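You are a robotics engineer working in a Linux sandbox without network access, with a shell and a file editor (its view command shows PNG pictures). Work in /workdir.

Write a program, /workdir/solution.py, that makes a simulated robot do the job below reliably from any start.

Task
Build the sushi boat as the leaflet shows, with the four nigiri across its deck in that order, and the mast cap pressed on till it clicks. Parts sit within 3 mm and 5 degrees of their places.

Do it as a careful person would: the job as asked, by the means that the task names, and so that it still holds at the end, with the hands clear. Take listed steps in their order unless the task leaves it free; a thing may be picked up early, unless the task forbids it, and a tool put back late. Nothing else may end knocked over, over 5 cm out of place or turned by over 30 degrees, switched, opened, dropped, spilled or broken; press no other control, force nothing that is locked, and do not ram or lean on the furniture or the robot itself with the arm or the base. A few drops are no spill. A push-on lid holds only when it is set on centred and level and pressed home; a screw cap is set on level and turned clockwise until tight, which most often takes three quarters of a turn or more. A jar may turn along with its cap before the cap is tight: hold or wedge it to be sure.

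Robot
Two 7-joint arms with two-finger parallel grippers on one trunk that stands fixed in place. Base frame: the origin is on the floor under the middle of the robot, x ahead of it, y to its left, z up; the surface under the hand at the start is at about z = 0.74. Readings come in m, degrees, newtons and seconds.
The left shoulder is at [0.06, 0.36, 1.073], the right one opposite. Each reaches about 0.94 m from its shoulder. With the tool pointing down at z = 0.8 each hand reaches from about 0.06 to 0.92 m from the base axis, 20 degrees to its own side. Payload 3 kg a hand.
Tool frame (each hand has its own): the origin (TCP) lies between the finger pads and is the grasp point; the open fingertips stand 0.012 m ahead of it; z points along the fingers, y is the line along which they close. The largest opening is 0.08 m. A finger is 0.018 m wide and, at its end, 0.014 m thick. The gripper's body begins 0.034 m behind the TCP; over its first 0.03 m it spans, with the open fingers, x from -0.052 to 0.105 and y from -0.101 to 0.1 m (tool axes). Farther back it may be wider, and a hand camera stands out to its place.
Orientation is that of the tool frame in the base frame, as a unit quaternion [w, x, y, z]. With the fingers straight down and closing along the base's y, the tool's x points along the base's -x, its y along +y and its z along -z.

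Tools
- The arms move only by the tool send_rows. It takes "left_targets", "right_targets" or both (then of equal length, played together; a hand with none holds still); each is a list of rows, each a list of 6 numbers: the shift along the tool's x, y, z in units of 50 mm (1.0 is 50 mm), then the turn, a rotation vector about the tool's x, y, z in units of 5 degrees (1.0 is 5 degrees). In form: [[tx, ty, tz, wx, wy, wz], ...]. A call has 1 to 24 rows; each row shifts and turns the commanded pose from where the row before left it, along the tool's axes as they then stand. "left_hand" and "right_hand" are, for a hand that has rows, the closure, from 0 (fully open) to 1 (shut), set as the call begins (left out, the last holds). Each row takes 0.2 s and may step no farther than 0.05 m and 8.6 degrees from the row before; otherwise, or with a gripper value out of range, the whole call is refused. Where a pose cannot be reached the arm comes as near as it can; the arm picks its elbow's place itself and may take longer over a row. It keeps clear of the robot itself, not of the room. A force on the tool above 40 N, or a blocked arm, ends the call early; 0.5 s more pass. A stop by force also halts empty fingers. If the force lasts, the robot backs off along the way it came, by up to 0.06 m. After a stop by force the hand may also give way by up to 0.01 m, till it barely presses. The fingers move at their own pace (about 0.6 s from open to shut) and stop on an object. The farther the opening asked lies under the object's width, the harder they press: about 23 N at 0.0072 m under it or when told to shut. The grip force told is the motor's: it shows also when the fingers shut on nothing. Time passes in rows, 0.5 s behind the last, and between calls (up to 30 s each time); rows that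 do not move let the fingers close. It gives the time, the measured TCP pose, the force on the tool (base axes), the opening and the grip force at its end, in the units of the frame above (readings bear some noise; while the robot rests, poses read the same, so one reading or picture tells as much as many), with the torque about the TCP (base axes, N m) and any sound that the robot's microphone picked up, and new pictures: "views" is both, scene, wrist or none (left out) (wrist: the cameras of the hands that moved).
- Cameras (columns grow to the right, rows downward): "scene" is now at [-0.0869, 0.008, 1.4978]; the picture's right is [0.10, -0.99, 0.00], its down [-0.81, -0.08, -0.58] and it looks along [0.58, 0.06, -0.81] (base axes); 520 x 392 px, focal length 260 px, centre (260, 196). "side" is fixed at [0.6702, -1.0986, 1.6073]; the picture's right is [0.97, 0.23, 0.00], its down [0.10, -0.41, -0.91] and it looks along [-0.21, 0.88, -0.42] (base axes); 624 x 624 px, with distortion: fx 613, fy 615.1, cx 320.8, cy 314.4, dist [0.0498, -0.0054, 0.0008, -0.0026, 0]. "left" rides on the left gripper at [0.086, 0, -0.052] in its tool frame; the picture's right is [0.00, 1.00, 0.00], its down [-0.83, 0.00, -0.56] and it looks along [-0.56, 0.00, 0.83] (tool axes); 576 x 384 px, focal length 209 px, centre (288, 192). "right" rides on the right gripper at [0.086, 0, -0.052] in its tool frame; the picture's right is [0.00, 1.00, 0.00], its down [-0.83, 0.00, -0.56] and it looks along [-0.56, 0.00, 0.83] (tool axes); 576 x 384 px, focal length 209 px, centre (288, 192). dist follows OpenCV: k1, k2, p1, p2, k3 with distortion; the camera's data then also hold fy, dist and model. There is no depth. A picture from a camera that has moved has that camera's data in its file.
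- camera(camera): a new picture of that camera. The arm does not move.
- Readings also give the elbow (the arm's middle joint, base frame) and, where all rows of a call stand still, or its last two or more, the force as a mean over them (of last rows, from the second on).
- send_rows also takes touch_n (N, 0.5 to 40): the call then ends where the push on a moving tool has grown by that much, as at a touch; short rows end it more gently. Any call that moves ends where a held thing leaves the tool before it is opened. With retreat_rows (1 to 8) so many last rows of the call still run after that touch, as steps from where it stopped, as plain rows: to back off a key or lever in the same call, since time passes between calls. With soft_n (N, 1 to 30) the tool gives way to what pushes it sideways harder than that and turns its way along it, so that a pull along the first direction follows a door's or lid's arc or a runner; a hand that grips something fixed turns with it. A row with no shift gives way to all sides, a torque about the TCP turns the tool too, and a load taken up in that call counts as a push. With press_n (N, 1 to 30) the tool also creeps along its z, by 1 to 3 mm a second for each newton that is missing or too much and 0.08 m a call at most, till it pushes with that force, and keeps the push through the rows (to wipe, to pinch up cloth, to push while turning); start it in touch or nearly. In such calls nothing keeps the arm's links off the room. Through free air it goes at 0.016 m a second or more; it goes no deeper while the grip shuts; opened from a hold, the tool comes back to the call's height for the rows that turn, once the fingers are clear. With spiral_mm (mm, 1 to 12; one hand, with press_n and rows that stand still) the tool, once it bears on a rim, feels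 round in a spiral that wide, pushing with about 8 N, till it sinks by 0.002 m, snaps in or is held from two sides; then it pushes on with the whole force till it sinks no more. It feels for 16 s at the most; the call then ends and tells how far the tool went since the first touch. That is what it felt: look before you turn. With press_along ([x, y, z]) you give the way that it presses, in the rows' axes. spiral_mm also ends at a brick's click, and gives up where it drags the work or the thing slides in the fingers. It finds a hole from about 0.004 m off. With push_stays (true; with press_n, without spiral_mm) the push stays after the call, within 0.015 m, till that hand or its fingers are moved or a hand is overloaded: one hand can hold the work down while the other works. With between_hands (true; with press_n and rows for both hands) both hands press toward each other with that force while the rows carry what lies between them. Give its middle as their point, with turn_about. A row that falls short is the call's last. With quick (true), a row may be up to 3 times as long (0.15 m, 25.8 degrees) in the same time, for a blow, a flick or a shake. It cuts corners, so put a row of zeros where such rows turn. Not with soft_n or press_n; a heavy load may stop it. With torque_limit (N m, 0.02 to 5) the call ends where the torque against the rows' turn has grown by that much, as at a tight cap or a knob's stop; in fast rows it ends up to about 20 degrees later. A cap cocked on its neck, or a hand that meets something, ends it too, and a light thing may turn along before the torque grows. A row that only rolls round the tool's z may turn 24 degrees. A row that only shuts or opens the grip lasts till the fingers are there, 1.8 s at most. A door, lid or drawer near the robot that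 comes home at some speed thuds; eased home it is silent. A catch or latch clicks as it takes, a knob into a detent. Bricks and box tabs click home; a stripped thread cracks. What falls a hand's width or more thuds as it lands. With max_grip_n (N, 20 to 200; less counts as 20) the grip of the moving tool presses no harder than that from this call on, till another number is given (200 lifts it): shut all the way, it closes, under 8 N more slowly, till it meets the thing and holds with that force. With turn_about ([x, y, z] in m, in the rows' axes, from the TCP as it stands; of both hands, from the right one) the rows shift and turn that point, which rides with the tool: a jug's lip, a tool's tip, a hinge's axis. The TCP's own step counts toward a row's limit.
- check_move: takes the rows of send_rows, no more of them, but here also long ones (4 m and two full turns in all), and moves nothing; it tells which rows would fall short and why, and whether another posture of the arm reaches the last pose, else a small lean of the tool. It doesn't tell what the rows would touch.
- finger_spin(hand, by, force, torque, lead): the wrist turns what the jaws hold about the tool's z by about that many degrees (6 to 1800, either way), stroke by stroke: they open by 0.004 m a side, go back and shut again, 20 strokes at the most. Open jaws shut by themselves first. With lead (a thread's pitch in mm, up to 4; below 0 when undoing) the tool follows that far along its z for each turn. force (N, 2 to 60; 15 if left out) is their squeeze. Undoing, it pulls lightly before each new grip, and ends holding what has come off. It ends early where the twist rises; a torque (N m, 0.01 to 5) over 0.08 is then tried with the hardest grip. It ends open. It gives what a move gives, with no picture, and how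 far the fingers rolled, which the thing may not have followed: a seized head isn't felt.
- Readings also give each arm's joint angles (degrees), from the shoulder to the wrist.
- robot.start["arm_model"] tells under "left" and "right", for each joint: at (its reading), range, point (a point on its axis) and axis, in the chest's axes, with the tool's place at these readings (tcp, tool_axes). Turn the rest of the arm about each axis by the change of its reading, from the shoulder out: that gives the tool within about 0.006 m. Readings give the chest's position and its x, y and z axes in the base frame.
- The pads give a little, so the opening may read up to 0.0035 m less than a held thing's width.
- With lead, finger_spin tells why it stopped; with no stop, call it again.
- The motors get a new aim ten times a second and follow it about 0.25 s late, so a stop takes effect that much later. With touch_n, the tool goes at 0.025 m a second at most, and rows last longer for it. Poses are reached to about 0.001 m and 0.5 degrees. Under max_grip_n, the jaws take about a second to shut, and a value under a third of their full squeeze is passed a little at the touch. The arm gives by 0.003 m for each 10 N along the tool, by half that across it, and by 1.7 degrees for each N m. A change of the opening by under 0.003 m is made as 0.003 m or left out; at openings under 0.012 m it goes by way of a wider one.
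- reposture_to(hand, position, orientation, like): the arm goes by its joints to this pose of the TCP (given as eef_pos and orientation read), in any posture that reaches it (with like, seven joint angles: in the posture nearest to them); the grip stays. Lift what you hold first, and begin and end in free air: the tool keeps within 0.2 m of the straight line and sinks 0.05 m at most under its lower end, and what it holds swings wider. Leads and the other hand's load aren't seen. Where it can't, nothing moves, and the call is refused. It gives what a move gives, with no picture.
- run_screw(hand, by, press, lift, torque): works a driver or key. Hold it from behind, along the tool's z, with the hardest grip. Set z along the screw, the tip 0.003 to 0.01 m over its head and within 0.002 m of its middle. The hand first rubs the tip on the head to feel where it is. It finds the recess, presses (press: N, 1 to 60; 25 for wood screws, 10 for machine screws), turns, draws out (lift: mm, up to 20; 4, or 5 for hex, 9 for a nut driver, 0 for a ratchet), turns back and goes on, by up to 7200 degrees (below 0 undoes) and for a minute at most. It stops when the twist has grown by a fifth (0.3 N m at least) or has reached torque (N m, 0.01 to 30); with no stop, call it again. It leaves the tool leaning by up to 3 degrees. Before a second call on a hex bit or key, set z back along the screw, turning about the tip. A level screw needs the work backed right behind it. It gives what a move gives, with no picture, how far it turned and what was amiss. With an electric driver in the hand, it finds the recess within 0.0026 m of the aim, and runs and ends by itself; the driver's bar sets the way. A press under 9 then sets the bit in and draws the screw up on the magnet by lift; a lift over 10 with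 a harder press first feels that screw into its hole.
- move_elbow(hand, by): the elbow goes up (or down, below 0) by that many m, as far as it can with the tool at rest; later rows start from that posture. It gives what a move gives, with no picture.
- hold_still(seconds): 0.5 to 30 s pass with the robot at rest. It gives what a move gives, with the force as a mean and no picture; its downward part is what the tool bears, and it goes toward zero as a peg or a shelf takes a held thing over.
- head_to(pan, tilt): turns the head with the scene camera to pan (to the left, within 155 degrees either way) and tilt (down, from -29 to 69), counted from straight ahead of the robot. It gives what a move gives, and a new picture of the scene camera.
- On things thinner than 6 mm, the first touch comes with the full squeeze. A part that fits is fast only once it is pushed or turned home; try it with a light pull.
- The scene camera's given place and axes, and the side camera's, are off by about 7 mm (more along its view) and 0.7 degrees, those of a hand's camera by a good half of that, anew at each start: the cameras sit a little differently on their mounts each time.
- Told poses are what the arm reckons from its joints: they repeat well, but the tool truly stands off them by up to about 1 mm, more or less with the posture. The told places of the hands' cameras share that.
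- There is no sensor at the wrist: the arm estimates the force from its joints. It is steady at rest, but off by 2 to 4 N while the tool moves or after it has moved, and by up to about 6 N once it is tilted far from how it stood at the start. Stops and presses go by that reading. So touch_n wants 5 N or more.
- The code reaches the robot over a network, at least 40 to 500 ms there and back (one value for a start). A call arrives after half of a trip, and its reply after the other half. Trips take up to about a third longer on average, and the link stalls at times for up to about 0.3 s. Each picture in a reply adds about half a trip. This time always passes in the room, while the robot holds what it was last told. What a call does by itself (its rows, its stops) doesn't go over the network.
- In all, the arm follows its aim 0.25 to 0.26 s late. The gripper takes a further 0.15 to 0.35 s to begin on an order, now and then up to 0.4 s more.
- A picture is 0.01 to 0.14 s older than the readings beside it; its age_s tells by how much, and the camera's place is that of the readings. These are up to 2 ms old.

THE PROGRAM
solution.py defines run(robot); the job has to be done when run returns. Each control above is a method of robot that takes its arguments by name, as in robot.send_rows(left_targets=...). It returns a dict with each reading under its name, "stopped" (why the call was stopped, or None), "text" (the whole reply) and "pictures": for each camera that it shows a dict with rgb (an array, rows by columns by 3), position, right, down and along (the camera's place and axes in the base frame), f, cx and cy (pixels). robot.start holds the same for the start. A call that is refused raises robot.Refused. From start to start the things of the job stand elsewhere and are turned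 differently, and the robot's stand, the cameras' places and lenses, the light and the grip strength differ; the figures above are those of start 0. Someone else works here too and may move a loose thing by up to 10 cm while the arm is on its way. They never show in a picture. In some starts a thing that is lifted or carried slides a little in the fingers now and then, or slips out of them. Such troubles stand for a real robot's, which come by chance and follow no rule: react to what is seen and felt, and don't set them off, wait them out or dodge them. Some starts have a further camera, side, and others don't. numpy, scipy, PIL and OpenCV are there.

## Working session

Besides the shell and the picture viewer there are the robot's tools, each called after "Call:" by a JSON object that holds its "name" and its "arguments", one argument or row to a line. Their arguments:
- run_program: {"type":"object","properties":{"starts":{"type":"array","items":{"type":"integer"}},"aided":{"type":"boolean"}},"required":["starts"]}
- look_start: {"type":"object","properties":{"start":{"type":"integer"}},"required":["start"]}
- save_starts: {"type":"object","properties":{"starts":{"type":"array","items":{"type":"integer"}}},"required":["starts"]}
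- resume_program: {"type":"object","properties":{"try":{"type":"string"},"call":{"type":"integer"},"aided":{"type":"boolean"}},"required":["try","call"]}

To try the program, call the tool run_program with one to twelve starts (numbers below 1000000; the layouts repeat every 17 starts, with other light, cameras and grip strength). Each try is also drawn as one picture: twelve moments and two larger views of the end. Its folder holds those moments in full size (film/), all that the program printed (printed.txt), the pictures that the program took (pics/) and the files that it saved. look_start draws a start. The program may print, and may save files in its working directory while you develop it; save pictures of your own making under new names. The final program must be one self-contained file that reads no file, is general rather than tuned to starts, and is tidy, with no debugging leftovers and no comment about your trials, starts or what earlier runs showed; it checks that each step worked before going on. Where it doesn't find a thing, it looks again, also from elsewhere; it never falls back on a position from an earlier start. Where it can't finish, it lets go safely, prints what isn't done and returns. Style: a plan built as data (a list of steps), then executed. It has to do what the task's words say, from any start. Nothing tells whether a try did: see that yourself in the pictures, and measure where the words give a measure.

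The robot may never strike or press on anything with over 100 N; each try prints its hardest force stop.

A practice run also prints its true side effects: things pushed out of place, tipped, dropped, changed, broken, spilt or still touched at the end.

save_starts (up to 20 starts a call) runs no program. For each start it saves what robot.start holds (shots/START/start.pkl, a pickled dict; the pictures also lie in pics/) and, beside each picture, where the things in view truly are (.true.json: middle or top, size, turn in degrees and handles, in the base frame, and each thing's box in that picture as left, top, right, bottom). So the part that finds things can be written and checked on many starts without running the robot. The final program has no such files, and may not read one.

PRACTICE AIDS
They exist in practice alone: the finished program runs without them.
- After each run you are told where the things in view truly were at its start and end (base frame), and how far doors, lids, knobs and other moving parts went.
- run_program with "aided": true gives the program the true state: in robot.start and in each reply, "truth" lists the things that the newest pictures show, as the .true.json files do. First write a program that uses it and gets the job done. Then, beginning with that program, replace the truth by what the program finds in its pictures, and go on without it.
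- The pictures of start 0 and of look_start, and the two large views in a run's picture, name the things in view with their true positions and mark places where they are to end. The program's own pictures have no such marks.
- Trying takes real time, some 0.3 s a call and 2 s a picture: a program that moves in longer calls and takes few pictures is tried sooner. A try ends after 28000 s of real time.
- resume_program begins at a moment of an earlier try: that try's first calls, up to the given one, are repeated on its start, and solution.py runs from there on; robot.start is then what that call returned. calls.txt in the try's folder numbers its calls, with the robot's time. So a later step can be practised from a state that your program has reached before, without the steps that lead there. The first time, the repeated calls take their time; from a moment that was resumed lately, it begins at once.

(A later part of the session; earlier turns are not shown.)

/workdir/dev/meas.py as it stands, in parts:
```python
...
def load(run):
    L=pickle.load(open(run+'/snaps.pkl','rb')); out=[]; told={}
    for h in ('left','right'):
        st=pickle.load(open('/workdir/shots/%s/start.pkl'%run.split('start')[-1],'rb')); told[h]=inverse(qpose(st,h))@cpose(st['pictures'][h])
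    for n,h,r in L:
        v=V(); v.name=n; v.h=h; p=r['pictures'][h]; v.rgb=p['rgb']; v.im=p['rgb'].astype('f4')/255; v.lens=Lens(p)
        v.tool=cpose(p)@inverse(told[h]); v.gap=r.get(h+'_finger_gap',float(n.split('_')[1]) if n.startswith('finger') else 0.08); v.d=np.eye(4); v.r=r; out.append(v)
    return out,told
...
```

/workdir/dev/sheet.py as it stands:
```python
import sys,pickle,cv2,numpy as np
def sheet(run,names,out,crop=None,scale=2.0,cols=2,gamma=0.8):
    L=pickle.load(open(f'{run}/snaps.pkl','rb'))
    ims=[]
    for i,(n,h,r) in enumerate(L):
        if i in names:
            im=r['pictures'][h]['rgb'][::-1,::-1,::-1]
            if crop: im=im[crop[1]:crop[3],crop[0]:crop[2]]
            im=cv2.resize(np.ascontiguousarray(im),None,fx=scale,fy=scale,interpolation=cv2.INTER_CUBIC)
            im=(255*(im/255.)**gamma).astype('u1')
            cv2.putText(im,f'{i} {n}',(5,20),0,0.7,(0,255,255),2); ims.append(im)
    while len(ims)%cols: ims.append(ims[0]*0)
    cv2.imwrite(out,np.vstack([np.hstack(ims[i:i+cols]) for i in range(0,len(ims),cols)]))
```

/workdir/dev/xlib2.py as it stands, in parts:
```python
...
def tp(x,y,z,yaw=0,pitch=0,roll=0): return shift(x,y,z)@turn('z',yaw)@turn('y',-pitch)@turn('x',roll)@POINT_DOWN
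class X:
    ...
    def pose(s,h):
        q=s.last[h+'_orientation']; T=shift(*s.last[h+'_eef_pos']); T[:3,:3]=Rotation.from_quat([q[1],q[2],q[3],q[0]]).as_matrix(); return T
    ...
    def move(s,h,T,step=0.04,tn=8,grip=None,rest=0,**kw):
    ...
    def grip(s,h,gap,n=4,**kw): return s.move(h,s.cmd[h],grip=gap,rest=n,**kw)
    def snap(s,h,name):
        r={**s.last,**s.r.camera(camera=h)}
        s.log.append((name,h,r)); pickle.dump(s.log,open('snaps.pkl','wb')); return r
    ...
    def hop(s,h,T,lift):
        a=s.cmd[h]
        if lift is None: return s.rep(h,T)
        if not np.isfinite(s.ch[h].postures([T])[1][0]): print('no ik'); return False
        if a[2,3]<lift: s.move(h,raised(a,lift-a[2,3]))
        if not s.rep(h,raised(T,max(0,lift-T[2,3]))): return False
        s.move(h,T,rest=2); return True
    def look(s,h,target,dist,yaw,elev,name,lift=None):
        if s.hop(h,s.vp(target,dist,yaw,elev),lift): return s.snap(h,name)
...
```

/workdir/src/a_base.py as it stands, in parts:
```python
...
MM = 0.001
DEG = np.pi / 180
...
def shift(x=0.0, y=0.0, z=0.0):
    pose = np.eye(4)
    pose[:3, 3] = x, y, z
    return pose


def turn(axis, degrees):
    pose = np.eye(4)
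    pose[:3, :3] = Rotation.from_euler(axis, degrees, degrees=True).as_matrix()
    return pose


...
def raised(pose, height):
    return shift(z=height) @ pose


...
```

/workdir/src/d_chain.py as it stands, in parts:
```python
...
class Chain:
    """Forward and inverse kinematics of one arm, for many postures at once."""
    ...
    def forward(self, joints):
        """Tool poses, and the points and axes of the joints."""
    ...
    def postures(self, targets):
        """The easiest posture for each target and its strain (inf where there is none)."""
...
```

View /workdir/v/a.png

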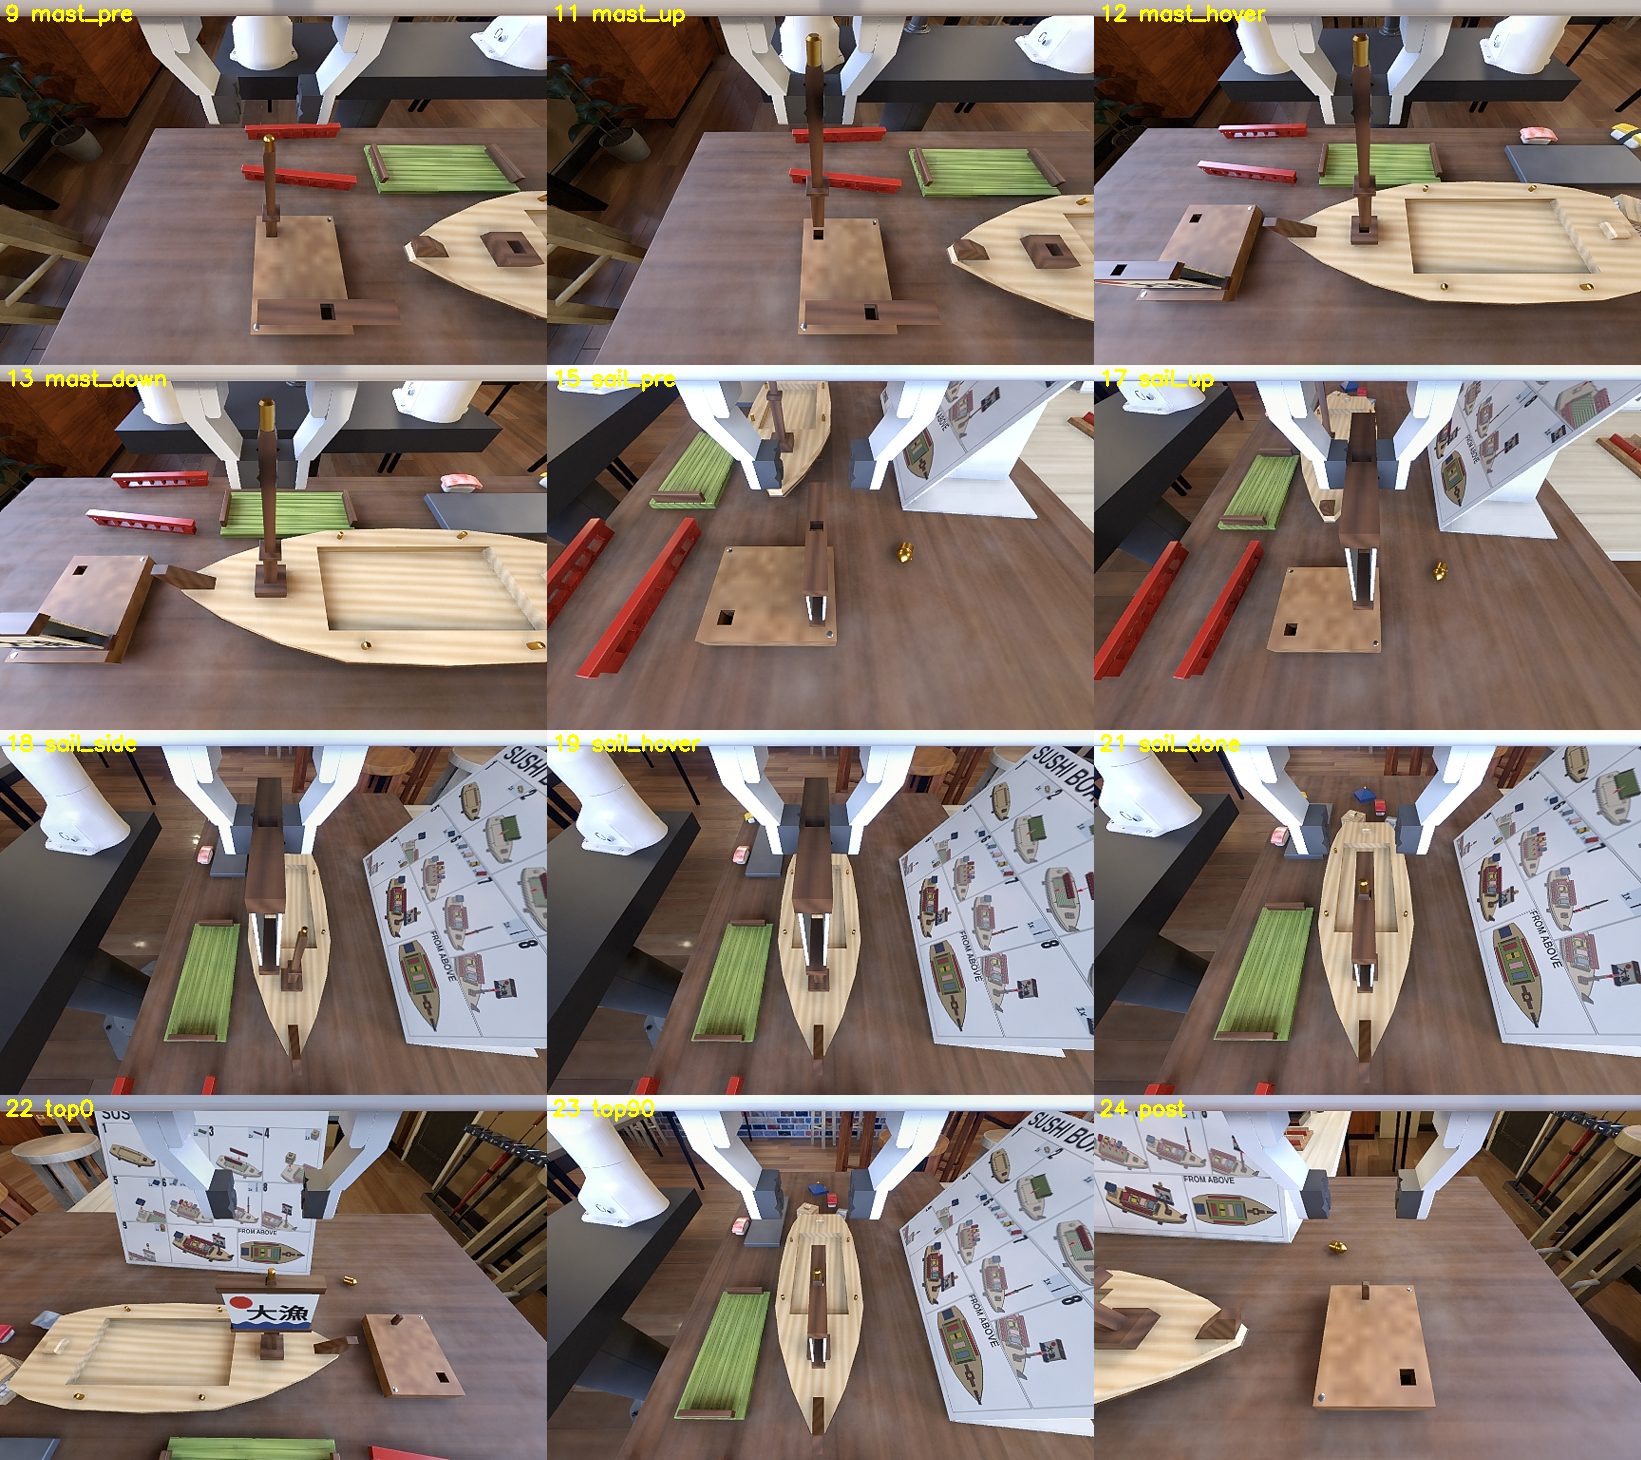

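```bash
cd /workdir; cat > dev/e7.py <<'E'
def tail(r):
    print('   TEXT',[l for l in r['text'].split('\n') if not l.startswith(('left_','right_','chest','head','time','right joints','left joints'))], [k for k in r if not k.startswith(('left_','right_','chest','head'))])
def press(x,h,n,rows=8,**kw):
    r=x.last=x.r.send_rows(**{h+'_targets':[[0]*6]*rows},press_n=n,**kw); tail(r); x.cmd[h]=x.pose(h); print('press',n,r[h+'_eef_pos'],r[h+'_contact_force'],r.get(h+'_mean force'),r['time_s']); return r
def run(robot):
    print(list(robot.start))
    x=X(robot); h='right'
    C=shift(.765,-.254,.7493)@turn('z',241)@turn('y',85)@shift(z=-.0135)
    G=shift(z=0.0135)@turn('y',90)@turn('z',180)@shift(z=-0.0045)
    A=C@G; print(np.round(A,3))
    x.hop(h,raised(A,0.05),1.0); x.grip(h,0.04); x.snap(h,'cap_pre'); x.move(h,A,rest=2); x.snap(h,'cap_at'); x.grip(h,0,n=8,max_grip_n=25); x.snap(h,'cap_shut')
    x.move(h,raised(A,0.06),rest=2,step=0.02); x.snap(h,'cap_up')
    M=shift(0.6053,-0.0895,0.9602)
    ys=np.arange(0,360,15); Bs=[M@turn('z',y)@G for y in ys]
    q,c=x.ch[h].postures(Bs); 
    for y,qq,cc in zip(ys,q,c): print(y,np.round(qq/DEG),round(cc,2))
    B=Bs[int(np.argmin(c))]
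    x.hop(h,raised(B,0.02),1.10); x.snap(h,'cap_hover20'); x.move(h,raised(B,0.005),rest=2); x.snap(h,'cap_hover5')
    r=x.move(h,raised(B,-0.02),step=0.004,touch_n=5); tail(r); x.snap(h,'cap_down'); print('rel',(x.pose(h)-B)[:3,3]/MM)
    x.grip(h,0.04); x.snap(h,'cap_open'); x.move(h,raised(x.cmd[h],0.06),rest=2); x.snap(h,'cap_left')
    x.grip(h,0); P=tp(0.6053,-0.0895,0.9602+0.027+0.0123,90)
    x.hop(h,raised(P,0.02),1.10); x.snap(h,'press_pre')
    r=x.move(h,raised(P,-0.02),step=0.004,touch_n=5); tail(r); print('rel',(x.pose(h)-P)[:3,3]/MM)
    for n in (6,10,15,20,25,30):
        press(x,h,n,rows=10); print('rel',(x.pose(h)-P)[:3,3]/MM)
    x.move(h,raised(x.cmd[h],0.06),rest=2); x.grip(h,0.08); x.snap(h,'press_done')
    for yw in (0,45): x.look(h,[0.6053,-0.0895,0.96],0.13,yw,40,'top%d'%yw,lift=1.07)
E
cat src/a_base.py src/d_chain.py dev/xlib2.py dev/e7.py > solution.py
```

```text
(no output)
```

Call:
{"name": "resume_program", "arguments": {
  "try": "008_start2",
  "call": 98,
  "aided": true
}}

```text
start 2: the program ran to its end; ended at 211 s after 45 calls; force stops 0; side effects: none; picture: runs/009_start2/film.png
truly, at the start (base frame, m): boat hull middle [0.605, 0.024, 0.782], turned -90.0 degrees; bamboo deck middle [0.458, -0.065, 0.754], turned -90.0 degrees; boat cabin middle [0.571, 0.301, 0.763], turned 154.0 degrees; cabin roof middle [0.597, 0.471, 0.756], turned 114.0 degrees; boat railing middle [0.376, -0.298, 0.752], turned 92.0 degrees; boat railing middle [0.482, -0.296, 0.752], turned 82.0 degrees; boat mast middle [0.575, -0.335, 0.834], turned -90.0 degrees; boat sail middle [0.66, -0.297, 0.809], turned -90.0 degrees; tuna nigiri middle [0.641, 0.39, 0.753], turned 1.0 degrees; omelette nigiri middle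 [0.393, 0.44, 0.753], turned -70.0 degrees; prawn nigiri middle [0.393, 0.254, 0.753], turned 176.0 degrees; mackerel nigiri middle [0.664, 0.3, 0.753], turned -16.0 degrees; mast cap middle [0.765, -0.254, 0.749], turned 61.0 degrees; sushi slate middle [0.46, 0.3, 0.746], turned -90.0 degrees; sushi boat leaflet middle [0.897, 0.031, 0.873], turned -95.0 degrees
truly, at the end (base frame, m): boat hull middle [0.605, 0.024, 0.782], turned -90.0 degrees; bamboo deck middle [0.458, -0.065, 0.754], turned -90.0 degrees; boat cabin middle [0.571, 0.301, 0.763], turned 154.0 degrees; cabin roof middle [0.598, 0.471, 0.756], turned 114.0 degrees; boat railing middle [0.376, -0.298, 0.752], turned 92.0 degrees; boat railing middle [0.482, -0.296, 0.752], turned 82.0 degrees; boat mast middle [0.605, -0.09, 0.87], turned -90.0 degrees; boat sail middle [0.605, -0.09, 0.903], turned -90.0 degrees; tuna nigiri middle [0.641, 0.39, 0.753], turned 1.0 degrees; omelette nigiri middle [0.393, 0.44, 0.753], turned -70.0 degrees; prawn nigiri middle [0.393, 0.254, 0.753], turned 176.0 degrees; mackerel nigiri middle [0.664, 0.3, 0.753], turned -16.0 degrees; mast cap middle [0.685, -0.438, 0.749], turned -101.0 degrees; sushi slate middle [0.46, 0.3, 0.746], turned -90.0 degrees; sushi boat leaflet middle [0.897, 0.031, 0.873], turned -95.0 degrees
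one 176.7
move right [ 0.6053 -0.0895  1.0195] [0.2 0.2 0.1] 0.2 F [0.9, 0.4, 0.8] gap 0.0 16.8 None 178.2 
move right [ 0.6053 -0.0895  0.9795] [0.4 0.2 0.7] 0.23 F [0.3, -0.5, 0.7] gap 0.0 16.9 None 181.2 
   TEXT [] ['stopped', 'text', 'time_s', "right joints allow a turn about the tool's z of", 'truth', 'pictures']
rel [  0.4   0.2 -19.3]
   TEXT [] ['stopped', 'text', 'time_s', "right joints allow a turn about the tool's z of", 'truth', 'pictures']
press 6 [0.6061, -0.0889, 0.973] [-0.6, -0.5, 4.7] [-0.33, -0.54, 3.56] 183.8
rel [  0.8   0.6 -26.5]
   TEXT [] ['stopped', 'text', 'time_s', "right joints allow a turn about the tool's z of", 'truth', 'pictures']
press 10 [0.6062, -0.089, 0.9729] [-0.6, -0.2, 9.3] [-0.71, -0.26, 9.34] 186.4
rel [  0.9   0.5 -26.6]
   TEXT [] ['stopped', 'text', 'time_s', "right joints allow a turn about the tool's z of", 'truth', 'pictures']
press 15 [0.6066, -0.0891, 0.9729] [0.0, -0.6, 14.1] [-0.59, -0.37, 14.44] 189.0
rel [  1.3   0.4 -26.6]
   TEXT [] ['stopped', 'text', 'time_s', "right joints allow a turn about the tool's z of", 'truth', 'pictures']
press 20 [0.6078, -0.0888, 0.9724] [-0.3, -1.3, 20.8] [-0.35, -1.05, 19.57] 191.6
rel [  2.5   0.7 -27.1]
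   TEXT [] ['stopped', 'text', 'time_s', "right joints allow a turn about the tool's z of", 'truth', 'pictures']
press 25 [0.608, -0.0891, 0.9719] [0.0, -2.1, 24.2] [-0.12, -2.02, 24.13] 194.2
rel [  2.7   0.4 -27.6]
   TEXT [] ['stopped', 'text', 'time_s', "right joints allow a turn about the tool's z of", 'truth', 'pictures']
press 30 [0.6091, -0.0883, 0.9718] [0.3, -2.6, 29.6] [-0.11, -2.65, 29.38] 196.8
rel [  3.8   1.2 -27.7]
move right [ 0.6091 -0.0883  1.0318] [ -3.2  -0.7 -16.5] 0.89 F [0.8, 0.4, -1.0] gap 0.0 16.7 None 198.2 
move right [ 0.6091 -0.0883  1.0318] [ -2.9  -1.1 -16.5] 1.08 F [0.8, -0.1, -0.7] gap 0.0799 0.2 None 200.8 
move right [ 0.6091 -0.0883  1.07  ] [ -1.9  -0.8 -17.7] 1.08 F [-0.5, 0.0, -1.5] gap 0.0799 0.1 None 201.8 
rep right [ 0.603 -0.09   1.07 ] [ 0.1  0.   0.5  0.1  0.1 -0.1] [ 2.  0. -2. -0.  0.  0. -0.] None 204.8
move right [ 0.6026 -0.0895  1.0169] [ 0.2  0.2 -0.2] 0.31 F [0.3, -0.2, 1.9] gap 0.0799 0.1 None 206.2 
move right [ 0.6026 -0.0895  1.07  ] [-0.  -0.1  0.1] 0.31 F [-0.3, -0.6, 0.6] gap 0.0799 0.0 None 207.5 
rep right [ 0.603 -0.091  1.07 ] [ 0.2 -0.1 -0.1 -0.  -0.   0.1] [-0. -0.  0. -0.  0.  0.  0.] None 209.7
move right [ 0.6034 -0.0914  1.0169] [ 0.1 -0.2 -0. ] 0.16 F [-0.1, 0.0, 0.2] gap 0.0799 0.0 None 211.1
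```

```bash
cd /workdir; ls runs; cat runs/009*/printed.txt | cut -c1-300
```

```text
002_start8
003_start0
004_start0
005_start1
006_start2
007_start2
008_start2
009_start2
['stopped', 'text', 'time_s', 'left_eef_pos', 'left_orientation', 'left_contact_force', 'left_mean force', 'left_moment', 'left_finger_gap', 'left_finger_force', 'left_joint angles', 'left_elbow', 'right_eef_pos', 'right_orientation', 'right_contact_force', 'right_mean force', 'right_moment', 'right
[[-0.483 -0.875 -0.042  0.765]
 [-0.871  0.485 -0.076 -0.254]
 [ 0.087  0.    -0.996  0.754]
 [ 0.     0.     0.     1.   ]]
move right [ 0.6226 -0.2972  1.    ] [-0.7 -0.1  0.3] 0.23 F [0.6, -0.9, -0.3] gap 0.0346 0.0 None 148.3 
rep right [ 0.765 -0.254  1.   ] [-0.4 -0.5  0.1  0.1  0.1  0. ] [ 0.  0. -1. -0.  0.  0. -0.] None 150.5
move right [ 0.7652 -0.2537  0.8038] [ 0.   0.3 -0.5] 0.16 F [0.0, 0.1, 0.9] gap 0.0346 0.1 None 152.5 
move right [ 0.7652 -0.2537  0.8038] [-0.1  0.2 -0.4] 0.16 F [-0.2, 0.2, 0.9] gap 0.0396 0.0 None 154.5 
move right [ 0.7652 -0.2537  0.7538] [ 0.2  0.2 -0.2] 0.16 F [0.7, -0.2, 0.8] gap 0.0396 0.1 None 156.0 
move right [ 0.7652 -0.2537  0.7538] [0.2 0.2 0. ] 0.16 F [0.9, -0.2, 0.8] gap 0.0173 21.5 None 159.8 
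move right [ 0.7652 -0.2537  0.8138] [ 0.3  0.1 -0.3] 0.16 F [1.0, -0.8, -0.2] gap 0.0173 22.3 None 161.5 
0 [  44.   15.   -8.  137. -140.   66.  -16.] 0.66
15 [105.  95. -75. 145.  17. -29. -90.] inf
30 [  54.   29.  -30.  159.   -2.  -29. -166.] inf
45 [ 12.  14.   7. 139. 151.  65.  12.] 1.24
60 [ 10.  16.   4. 135. 130.  70.  21.] 0.52
75 [  6.  21.   4. 128. 111.  77.  28.] 0.38
90 [  4.  27.   3. 119.  95.  85.  34.] 0.27
105 [  3.  34.   3. 107.  81.  95.  39.] 0.2
120 [  3.  42.   3.  93.  71. 106.  43.] 0.15
135 [  5.  52.   2.  76.  63. 118.  46.] 0.12
150 [  7.  66.   3.  51.  59. 133.  52.] 0.11
165 [  -6.   95.  111.   29.  -25.  139. -205.] inf
180 [  9.  86.  21.  14.  31. 160.  53.] inf
195 [ 23.  73.  -4.  32.  11. 163.   6.] inf
210 [ 40.  73. -28.  38.   1. 160. -29.] inf
225 [ 42.  91. -53.  10.  -5. 164. -60.] inf
240 [ 48.  89. -45.  16. -20. 153. -66.] inf
255 [ 50.  83. -30.  25. -41. 140. -66.] inf
270 [ 48.  58.  -5.  65. -58. 125. -49.] 0.11
285 [ 51.  47.  -5.  85. -65. 111. -45.] 0.13
300 [ 52.  38.  -5. 100. -75.  99. -41.] 0.17
315 [ 51.  30.  -5. 113. -87.  89. -36.] 0.23
330 [  50.   24.   -5.  124. -102.   80.  -31.] 0.32
345 [  45.   19.   -4.  132. -120.   73.  -25.] 0.44
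move right [ 0.7652 -0.2537  1.1   ] [-0.2  0.5 -0.7] 0.16 F [0.1, -0.9, -0.7] gap 0.0173 22.5 None 163.9 
refused it found no way there; nothing moved
move right [ 0.6092 -0.0918  0.9787] [ 123.5 -131.4   96.5] 95.11 F [0.3, 1.0, 0.4] gap 0.0173 22.0 None 165.6 
move right [ 0.6092 -0.0918  0.9537] [ 124.5 -128.8  120.5] 95.2 F [0.0, 1.2, 0.1] gap 0.0173 22.0 None 166.8 
   TEXT ['right hand out of reach, approached as far as the arm can: row 2 (row 2: the arm is stretched; short by 0.005 m and 0.0 degrees)'] ['stopped', 'text', 'time_s', 'right hand out of reach, approached as far as the arm can', "right joints allow a turn about the tool's z of", 'truth', 'picture
rel [ 124.50288568 -128.75        100.5       ]
move right [ 0.6092 -0.0918  0.9537] [ 124.6 -128.8  120.3] 95.27 F [0.2, 1.3, 0.1] gap 0.0403 0.0 None 168.7 
move right [ 0.6092 -0.0918  1.0137] [  87.3 -172.5   78.9] 95.2 F [0.4, 0.3, 2.6] gap 0.0403 0.0 None 170.4 
move right [ 0.6092 -0.0918  1.0137] [  87.3 -172.5   79. ] 95.27 F [0.4, 0.3, 2.6] gap 0.0 16.9 None 173.8 
move right [ 0.6092 -0.0918  1.1   ] [  34.2 -234.4   20.1] 95.28 F [0.6, 0.1, 0.2] gap 0.0 16.5 None 175.0 
rep right [ 0.605 -0.09   1.1  ] [-0.5  0.1 -0.2  0.1  0.2  0.2] [-1.  0.  1. -0. -0.  0.  0.] None 176.7
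move right [ 0.6053 -0.0895  1.0195] [0.2 0.2 0.1] 0.2 F [0.9, 0.4, 0.8] gap 0.0 16.8 None 178.2 
move right [ 0.6053 -0.0895  0.9795] [0.4 0.2 0.7] 0.23 F [0.3, -0.5, 0.7] gap 0.0 16.9 None 181.2 
   TEXT [] ['stopped', 'text', 'time_s', "right joints allow a turn about the tool's z of", 'truth', 'pictures']
rel [  0.4   0.2 -19.3]
   TEXT [] ['stopped', 'text', 'time_s', "right joints allow a turn about the tool's z of", 'truth', 'pictures']
press 6 [0.6061, -0.0889, 0.973] [-0.6, -0.5, 4.7] [-0.33, -0.54, 3.56] 183.8
rel [  0.8   0.6 -26.5]
   TEXT [] ['stopped', 'text', 'time_s', "right joints allow a turn about the tool's z of", 'truth', 'pictures']
press 10 [0.6062, -0.089, 0.9729] [-0.6, -0.2, 9.3] [-0.71, -0.26, 9.34] 186.4
rel [  0.9   0.5 -26.6]
   TEXT [] ['stopped', 'text', 'time_s', "right joints allow a turn about the tool's z of", 'truth', 'pictures']
press 15 [0.6066, -0.0891, 0.9729] [0.0, -0.6, 14.1] [-0.59, -0.37, 14.44] 189.0
rel [  1.3   0.4 -26.6]
   TEXT [] ['stopped', 'text', 'time_s', "right joints allow a turn about the tool's z of", 'truth', 'pictures']
press 20 [0.6078, -0.0888, 0.9724] [-0.3, -1.3, 20.8] [-0.35, -1.05, 19.57] 191.6
rel [  2.5   0.7 -27.1]
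   TEXT [] ['stopped', 'text', 'time_s', "right joints allow a turn about the tool's z of", 'truth', 'pictures']
press 25 [0.608, -0.0891, 0.9719] [0.0, -2.1, 24.2] [-0.12, -2.02, 24.13] 194.2
rel [  2.7   0.4 -27.6]
   TEXT [] ['stopped', 'text', 'time_s', "right joints allow a turn about the tool's z of", 'truth', 'pictures']
press 30 [0.6091, -0.0883, 0.9718] [0.3, -2.6, 29.6] [-0.11, -2.65, 29.38] 196.8
rel [  3.8   1.2 -27.7]
move right [ 0.6091 -0.0883  1.0318] [ -3.2  -0.7 -16.5] 0.89 F [0.8, 0.4, -1.0] gap 0.0 16.7 None 198.2 
move right [ 0.6091 -0.0883  1.0318] [ -2.9  -1.1 -16.5] 1.08 F [0.8, -0.1, -0.7] gap 0.0799 0.2 None 200.8 
move right [ 0.6091 -0.0883  1.07  ] [ -1.9  -0.8 -17.7] 1.08 F [-0.5, 0.0, -1.5] gap 0.0799 0.1 None 201.8 
rep right [ 0.603 -0.09   1.07 ] [ 0.1  0.   0.5  0.1  0.1 -0.1] [ 2.  0. -2. -0.  0.  0. -0.] None 204.8
move right [ 0.6026 -0.0895  1.0169] [ 0.2  0.2 -0.2] 0.31 F [0.3, -0.2, 1.9] gap 0.0799 0.1 None 206.2 
move right [ 0.6026 -0.0895  1.07  ] [-0.  -0.1  0.1] 0.31 F [-0.3, -0.6, 0.6] gap 0.0799 0.0 None 207.5 
rep right [ 0.603 -0.091  1.07 ] [ 0.2 -0.1 -0.1 -0.  -0.   0.1] [-0. -0.  0. -0.  0.  0.  0.] None 209.7
move right [ 0.6034 -0.0914  1.0169] [ 0.1 -0.2 -0. ] 0.16 F [-0.1, 0.0, 0.2] gap 0.0799 0.0 None 211.1 
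```

```bash
cd /workdir; cat > /tmp/t.py <<'E'
exec(open('src/a_base.py').read()+open('src/d_chain.py').read())
import pickle
np.set_printoptions(precision=3,suppress=True,linewidth=200)
s=pickle.load(open('shots/2/start.pkl','rb'))
ch=Chain(s['arm_model']['right'],shift(*s['chest position']))
C=shift(.765,-.254,.7493)@turn('z',241)@turn('y',85)@shift(z=-.0135)
G=shift(z=0.0135)@turn('y',90)@turn('z',180)@shift(z=-0.0045)
A=C@G; A[2,3]=1.1
M=shift(0.6053,-0.0895,1.1-0.0135)
for y in (150,90,315):
    B=M@turn('z',y)@G
    q,c=ch.postures([A,B]); print(y,q/DEG,c)
    T=ch.forward(q[0]+np.linspace(0,1,9)[:,None]*(q[1]-q[0]))[0]
    print(T[:,:3,3].T)
E
python3 /tmp/t.py
```

```text
150 [[  9.626  33.789   0.031  65.24   -3.938  84.113 -50.831]
 [  6.864  55.144   2.381  53.503  66.345 137.538  61.781]] [0.    0.135]
[[ 0.765  0.741  0.716  0.691  0.669  0.648  0.632  0.619  0.609]
 [-0.254 -0.228 -0.199 -0.171 -0.144 -0.121 -0.104 -0.094 -0.092]
 [ 1.1    1.072  1.053  1.043  1.042  1.049  1.062  1.08   1.1  ]]
90 [[  9.626  33.789   0.031  65.24   -3.938  84.113 -50.831]
 [  5.243  12.514   1.833 120.756  94.55   84.617  46.493]] [0.    0.273]
[[ 0.765  0.734  0.703  0.674  0.65   0.631  0.618  0.609  0.605]
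 [-0.254 -0.221 -0.188 -0.158 -0.132 -0.111 -0.098 -0.092 -0.094]
 [ 1.1    1.078  1.066  1.062  1.065  1.072  1.082  1.092  1.1  ]]
315 [[  9.626  33.789   0.031  65.24   -3.938  84.113 -50.831]
 [ 48.968  16.679  -2.267 115.001 -88.316  90.918 -48.32 ]] [0.    0.238]
[[ 0.765  0.739  0.715  0.693  0.674  0.658  0.641  0.624  0.602]
 [-0.254 -0.238 -0.224 -0.211 -0.195 -0.176 -0.152 -0.122 -0.086]
 [ 1.1    1.081  1.07   1.065  1.067  1.072  1.081  1.091  1.1  ]]
```

```bash
cd /workdir; python3 - <<'E'
s=open('dev/e7.py').read()
s=s.replace("    for y,qq,cc in zip(ys,q,c): print(y,np.round(qq/DEG),round(cc,2))\n    B=Bs[int(np.argmin(c))]\n    x.hop(h,raised(B,0.02),1.10);","    B=M@turn('z',90)@G\n    assert x.hop(h,raised(B,0.02),1.10);")
s=s.replace("print(list(robot.start))","print(list(robot.start)[-6:])")
open('dev/e7.py','w').write(s)
E
cat src/a_base.py src/d_chain.py dev/xlib2.py dev/e7.py > solution.py
```

```text
(no output)
```

Call:
{"name": "resume_program", "arguments": {
  "try": "008_start2",
  "call": 98,
  "aided": true
}}

```text
start 2: the program ran to its end; ended at 220 s after 46 calls; force stops 0; side effects: none; picture: runs/010_start2/film.png
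truly, at the start (base frame, m): boat hull middle [0.605, 0.024, 0.782], turned -90.0 degrees; bamboo deck middle [0.458, -0.065, 0.754], turned -90.0 degrees; boat cabin middle [0.571, 0.301, 0.763], turned 154.0 degrees; cabin roof middle [0.597, 0.471, 0.756], turned 114.0 degrees; boat railing middle [0.376, -0.298, 0.752], turned 92.0 degrees; boat railing middle [0.482, -0.296, 0.752], turned 82.0 degrees; boat mast middle [0.575, -0.335, 0.834], turned -90.0 degrees; boat sail middle [0.66, -0.297, 0.809], turned -90.0 degrees; tuna nigiri middle [0.641, 0.39, 0.753], turned 1.0 degrees; omelette nigiri middle [0.393, 0.44, 0.753], turned -70.0 degrees; prawn nigiri middle [0.393, 0.254, 0.753], turned 176.0 degrees; mackerel nigiri middle [0.664, 0.3, 0.753], turned -16.0 degrees; mast cap middle [0.765, -0.254, 0.749], turned 61.0 degrees; sushi slate middle [0.46, 0.3, 0.746], turned -90.0 degrees; sushi boat leaflet middle [0.897, 0.031, 0.873], turned -95.0 degrees
truly, at the end (base frame, m): boat hull middle [0.605, 0.024, 0.782], turned -90.0 degrees; bamboo deck middle [0.458, -0.065, 0.754], turned -90.0 degrees; boat cabin middle [0.571, 0.301, 0.763], turned 154.0 degrees; cabin roof middle [0.598, 0.471, 0.756], turned 114.0 degrees; boat railing middle [0.376, -0.298, 0.752], turned 92.0 degrees; boat railing middle [0.482, -0.296, 0.752], turned 82.0 degrees; boat mast middle [0.605, -0.09, 0.87], turned -90.0 degrees; boat sail middle [0.605, -0.089, 0.903], turned -90.0 degrees; tuna nigiri middle [0.641, 0.39, 0.753], turned 1.0 degrees; omelette nigiri middle [0.393, 0.44, 0.753], turned -70.0 degrees; prawn nigiri middle [0.393, 0.254, 0.753], turned 176.0 degrees; mackerel nigiri middle [0.664, 0.3, 0.753], turned -16.0 degrees; mast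 cap middle [0.605, -0.09, 0.965], turned -86.0 degrees; sushi slate middle [0.46, 0.3, 0.746], turned -90.0 degrees; sushi boat leaflet middle [0.897, 0.031, 0.873], turned -95.0 degrees
TEXT ["stopped in row 10 (right hand): the force on the tool changed by as much as was asked; the commanded pose now lies on the row's line, as far along as the tool got"] ['stopped', 'text', 'time_s', "right joints allow a turn about the tool's z of", 'stopped in row 10 (right hand)', 'truth', 'pictures']
rel [ 0.4 -0.3 -8.2]
   TEXT [] ['stopped', 'text', 'time_s', "right joints allow a turn about the tool's z of", 'truth', 'pictures']
press 6 [0.606, -0.0892, 0.9907] [-0.4, -0.6, 7.0] [-0.63, -0.16, 5.77] 192.3
rel [ 0.7  0.3 -8.8]
   TEXT [] ['stopped', 'text', 'time_s', "right joints allow a turn about the tool's z of", 'truth', 'pictures']
press 10 [0.6064, -0.0887, 0.9905] [-0.4, -0.7, 10.2] [-0.4, -0.75, 9.58] 194.9
rel [ 1.1  0.8 -9. ]
   TEXT [] ['stopped', 'text', 'time_s', "right joints allow a turn about the tool's z of", 'truth', 'pictures']
press 15 [0.6067, -0.0881, 0.9905] [-0.6, -0.7, 14.8] [-0.66, -0.74, 14.26] 197.5
rel [ 1.4  1.4 -9. ]
   TEXT ['heard: snap'] ['stopped', 'text', 'time_s', "right joints allow a turn about the tool's z of", 'heard', 'truth', 'pictures']
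press 20 [0.6077, -0.089, 0.9881] [-0.2, -2.0, 19.9] [-0.24, -1.71, 18.75] 200.1
rel [  2.4   0.5 -11.4]
   TEXT [] ['stopped', 'text', 'time_s', "right joints allow a turn about the tool's z of", 'truth', 'pictures']
press 25 [0.6081, -0.0888, 0.9876] [-0.3, -2.6, 24.1] [-0.1, -2.42, 24.42] 202.7
rel [  2.8   0.7 -11.9]
   TEXT [] ['stopped', 'text', 'time_s', "right joints allow a turn about the tool's z of", 'truth', 'pictures']
press 30 [0.6086, -0.0891, 0.9872] [-0.7, -2.8, 29.0] [-0.76, -3.13, 29.15] 205.3
rel [  3.3   0.4 -12.3]
move right [ 0.6086 -0.0891  1.0472] [ -2.4  -0.2 -17.5] 0.98 F [0.0, -1.0, -0.4] gap 0.0 16.7 None 206.8 
move right [ 0.6086 -0.0891  1.0472] [ -2.4  -0.1 -17.6] 0.98 F [0.1, -1.0, -0.4] gap 0.0799 0.0 None 209.3 
move right [ 0.6086 -0.0891  1.07  ] [ -1.9   0.  -17.8] 0.98 F [0.7, 0.3, -0.2] gap 0.0799 0.0 None 210.3 
rep right [ 0.603 -0.09   1.07 ] [-0.2 -0.1  0.3  0.1  0.1  0.1] [ 3.  0. -3. -0.  0.  0. -0.] None 213.4
move right [ 0.6026 -0.0895  1.0169] [-0.1 -0.1  0.3] 0.13 F [-0.5, -0.8, 0.7] gap 0.0799 0.2 None 214.8 
move right [ 0.6026 -0.0895  1.07  ] [ 0.2 -0.2 -0.5] 0.13 F [0.7, 0.3, -1.3] gap 0.0799 0.0 None 215.9 
rep right [ 0.603 -0.091  1.07 ] [-0.3  0.   0.3  0.2  0.1 -0.1] [ 1.  0. -0. -0. -0.  0.  0.] None 218.1
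move right [ 0.6034 -0.0914  1.0169] [-0.1  0.2 -0. ] 0.13 F [0.3, -0.2, 0.4] gap 0.0799 0.1 None 219.5
```

```bash
cd /workdir; cat runs/010*/printed.txt | cut -c1-220 | sed -n 11,60p; python3 - <<'E'
exec(open('dev/sheet.py').read())
sheet('runs/010_start2',range(20),'v/a.png',scale=1.3,cols=4,crop=(138,0,438,300))
E
```

```text
move right [ 0.7652 -0.2537  0.7538] [ 0.1 -0.   0.1] 0.24 F [0.7, -0.2, 0.8] gap 0.0176 21.5 None 159.7 
move right [ 0.7652 -0.2537  0.8138] [-0.1  0.2 -0.3] 0.24 F [0.9, -0.6, -0.1] gap 0.0176 22.3 None 161.5 
move right [ 0.7652 -0.2537  1.1   ] [-0.2  0.4 -1.2] 0.31 F [-0.3, -0.9, -0.8] gap 0.0176 22.5 None 163.8 
rep right [ 0.605 -0.094  1.1  ] [ 0.8  0.3  0.  -0.2 -0.   0. ] [-3. -0.  3.  0. -0. -1.  0.] None 169.1
move right [ 0.6053 -0.094   0.9937] [-0.3  0.1  0.1] 0.1 F [1.8, -0.8, 3.8] gap 0.0176 21.9 None 170.7 
move right [ 0.6053 -0.094   0.9787] [0.1 0.1 0.1] 0.1 F [1.8, -0.9, 2.4] gap 0.0176 21.7 None 172.1 
move right [ 0.6053 -0.094   0.9537] [ 0.3  0.6 11.2] 0.28 F [0.9, 0.0, 3.1] gap 0.0176 22.4 stopped in row 6 (right hand): the force on the tool changed by as much as was asked; the commanded pose now lies on the row's 
   TEXT ["stopped in row 6 (right hand): the force on the tool changed by as much as was asked; the commanded pose now lies on the row's line, as far along as the tool got"] ['stopped', 'text', 'time_s', "right joints al
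rel [ 0.3  0.6 -8.8]
move right [ 0.6056 -0.0934  0.9649] [0. 0. 0.] 0.0 F [1.0, 0.0, 2.7] gap 0.0403 0.1 None 176.2 
move right [ 0.6056 -0.0934  1.0249] [-1.  -1.2 -0.2] 0.19 F [1.1, -0.1, 2.0] gap 0.0403 0.0 None 177.7 
move right [ 0.6056 -0.0934  1.0249] [-0.9 -1.2 -0.3] 0.19 F [1.1, 0.0, 1.9] gap 0.0 16.1 None 181.0 
move right [ 0.6056 -0.0934  1.1   ] [-0.2 -1.2 -0.2] 0.16 F [1.1, -1.2, 1.3] gap 0.0 16.7 None 182.0 
rep right [ 0.605 -0.09   1.1  ] [-0.4 -0.1  0.4 -0.2  0.  -0.3] [-5.  0.  5. -0. -1.  0.  0.] None 185.4
move right [ 0.6053 -0.0895  1.0195] [0.3 0.5 0.1] 0.3 F [0.4, 0.1, -0.5] gap 0.0 16.2 None 187.0 
move right [ 0.6053 -0.0895  0.9795] [ 0.4 -0.3 11.8] 0.2 F [-0.4, 0.4, 0.7] gap 0.0 16.6 stopped in row 10 (right hand): the force on the tool changed by as much as was asked; the commanded pose now lies on the row's li
   TEXT ["stopped in row 10 (right hand): the force on the tool changed by as much as was asked; the commanded pose now lies on the row's line, as far along as the tool got"] ['stopped', 'text', 'time_s', "right joints a
rel [ 0.4 -0.3 -8.2]
   TEXT [] ['stopped', 'text', 'time_s', "right joints allow a turn about the tool's z of", 'truth', 'pictures']
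press 6 [0.606, -0.0892, 0.9907] [-0.4, -0.6, 7.0] [-0.63, -0.16, 5.77] 192.3
rel [ 0.7  0.3 -8.8]
   TEXT [] ['stopped', 'text', 'time_s', "right joints allow a turn about the tool's z of", 'truth', 'pictures']
press 10 [0.6064, -0.0887, 0.9905] [-0.4, -0.7, 10.2] [-0.4, -0.75, 9.58] 194.9
rel [ 1.1  0.8 -9. ]
   TEXT [] ['stopped', 'text', 'time_s', "right joints allow a turn about the tool's z of", 'truth', 'pictures']
press 15 [0.6067, -0.0881, 0.9905] [-0.6, -0.7, 14.8] [-0.66, -0.74, 14.26] 197.5
rel [ 1.4  1.4 -9. ]
   TEXT ['heard: snap'] ['stopped', 'text', 'time_s', "right joints allow a turn about the tool's z of", 'heard', 'truth', 'pictures']
press 20 [0.6077, -0.089, 0.9881] [-0.2, -2.0, 19.9] [-0.24, -1.71, 18.75] 200.1
rel [  2.4   0.5 -11.4]
   TEXT [] ['stopped', 'text', 'time_s', "right joints allow a turn about the tool's z of", 'truth', 'pictures']
press 25 [0.6081, -0.0888, 0.9876] [-0.3, -2.6, 24.1] [-0.1, -2.42, 24.42] 202.7
rel [  2.8   0.7 -11.9]
   TEXT [] ['stopped', 'text', 'time_s', "right joints allow a turn about the tool's z of", 'truth', 'pictures']
press 30 [0.6086, -0.0891, 0.9872] [-0.7, -2.8, 29.0] [-0.76, -3.13, 29.15] 205.3
rel [  3.3   0.4 -12.3]
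move right [ 0.6086 -0.0891  1.0472] [ -2.4  -0.2 -17.5] 0.98 F [0.0, -1.0, -0.4] gap 0.0 16.7 None 206.8 
move right [ 0.6086 -0.0891  1.0472] [ -2.4  -0.1 -17.6] 0.98 F [0.1, -1.0, -0.4] gap 0.0799 0.0 None 209.3 
move right [ 0.6086 -0.0891  1.07  ] [ -1.9   0.  -17.8] 0.98 F [0.7, 0.3, -0.2] gap 0.0799 0.0 None 210.3 
rep right [ 0.603 -0.09   1.07 ] [-0.2 -0.1  0.3  0.1  0.1  0.1] [ 3.  0. -3. -0.  0.  0. -0.] None 213.4
move right [ 0.6026 -0.0895  1.0169] [-0.1 -0.1  0.3] 0.13 F [-0.5, -0.8, 0.7] gap 0.0799 0.2 None 214.8 
move right [ 0.6026 -0.0895  1.07  ] [ 0.2 -0.2 -0.5] 0.13 F [0.7, 0.3, -1.3] gap 0.0799 0.0 None 215.9 
rep right [ 0.603 -0.091  1.07 ] [-0.3  0.   0.3  0.2  0.1 -0.1] [ 1.  0. -0. -0. -0.  0.  0.] None 218.1
move right [ 0.6034 -0.0914  1.0169] [-0.1  0.2 -0. ] 0.13 F [0.3, -0.2, 0.4] gap 0.0799 0.1 None 219.5 
```

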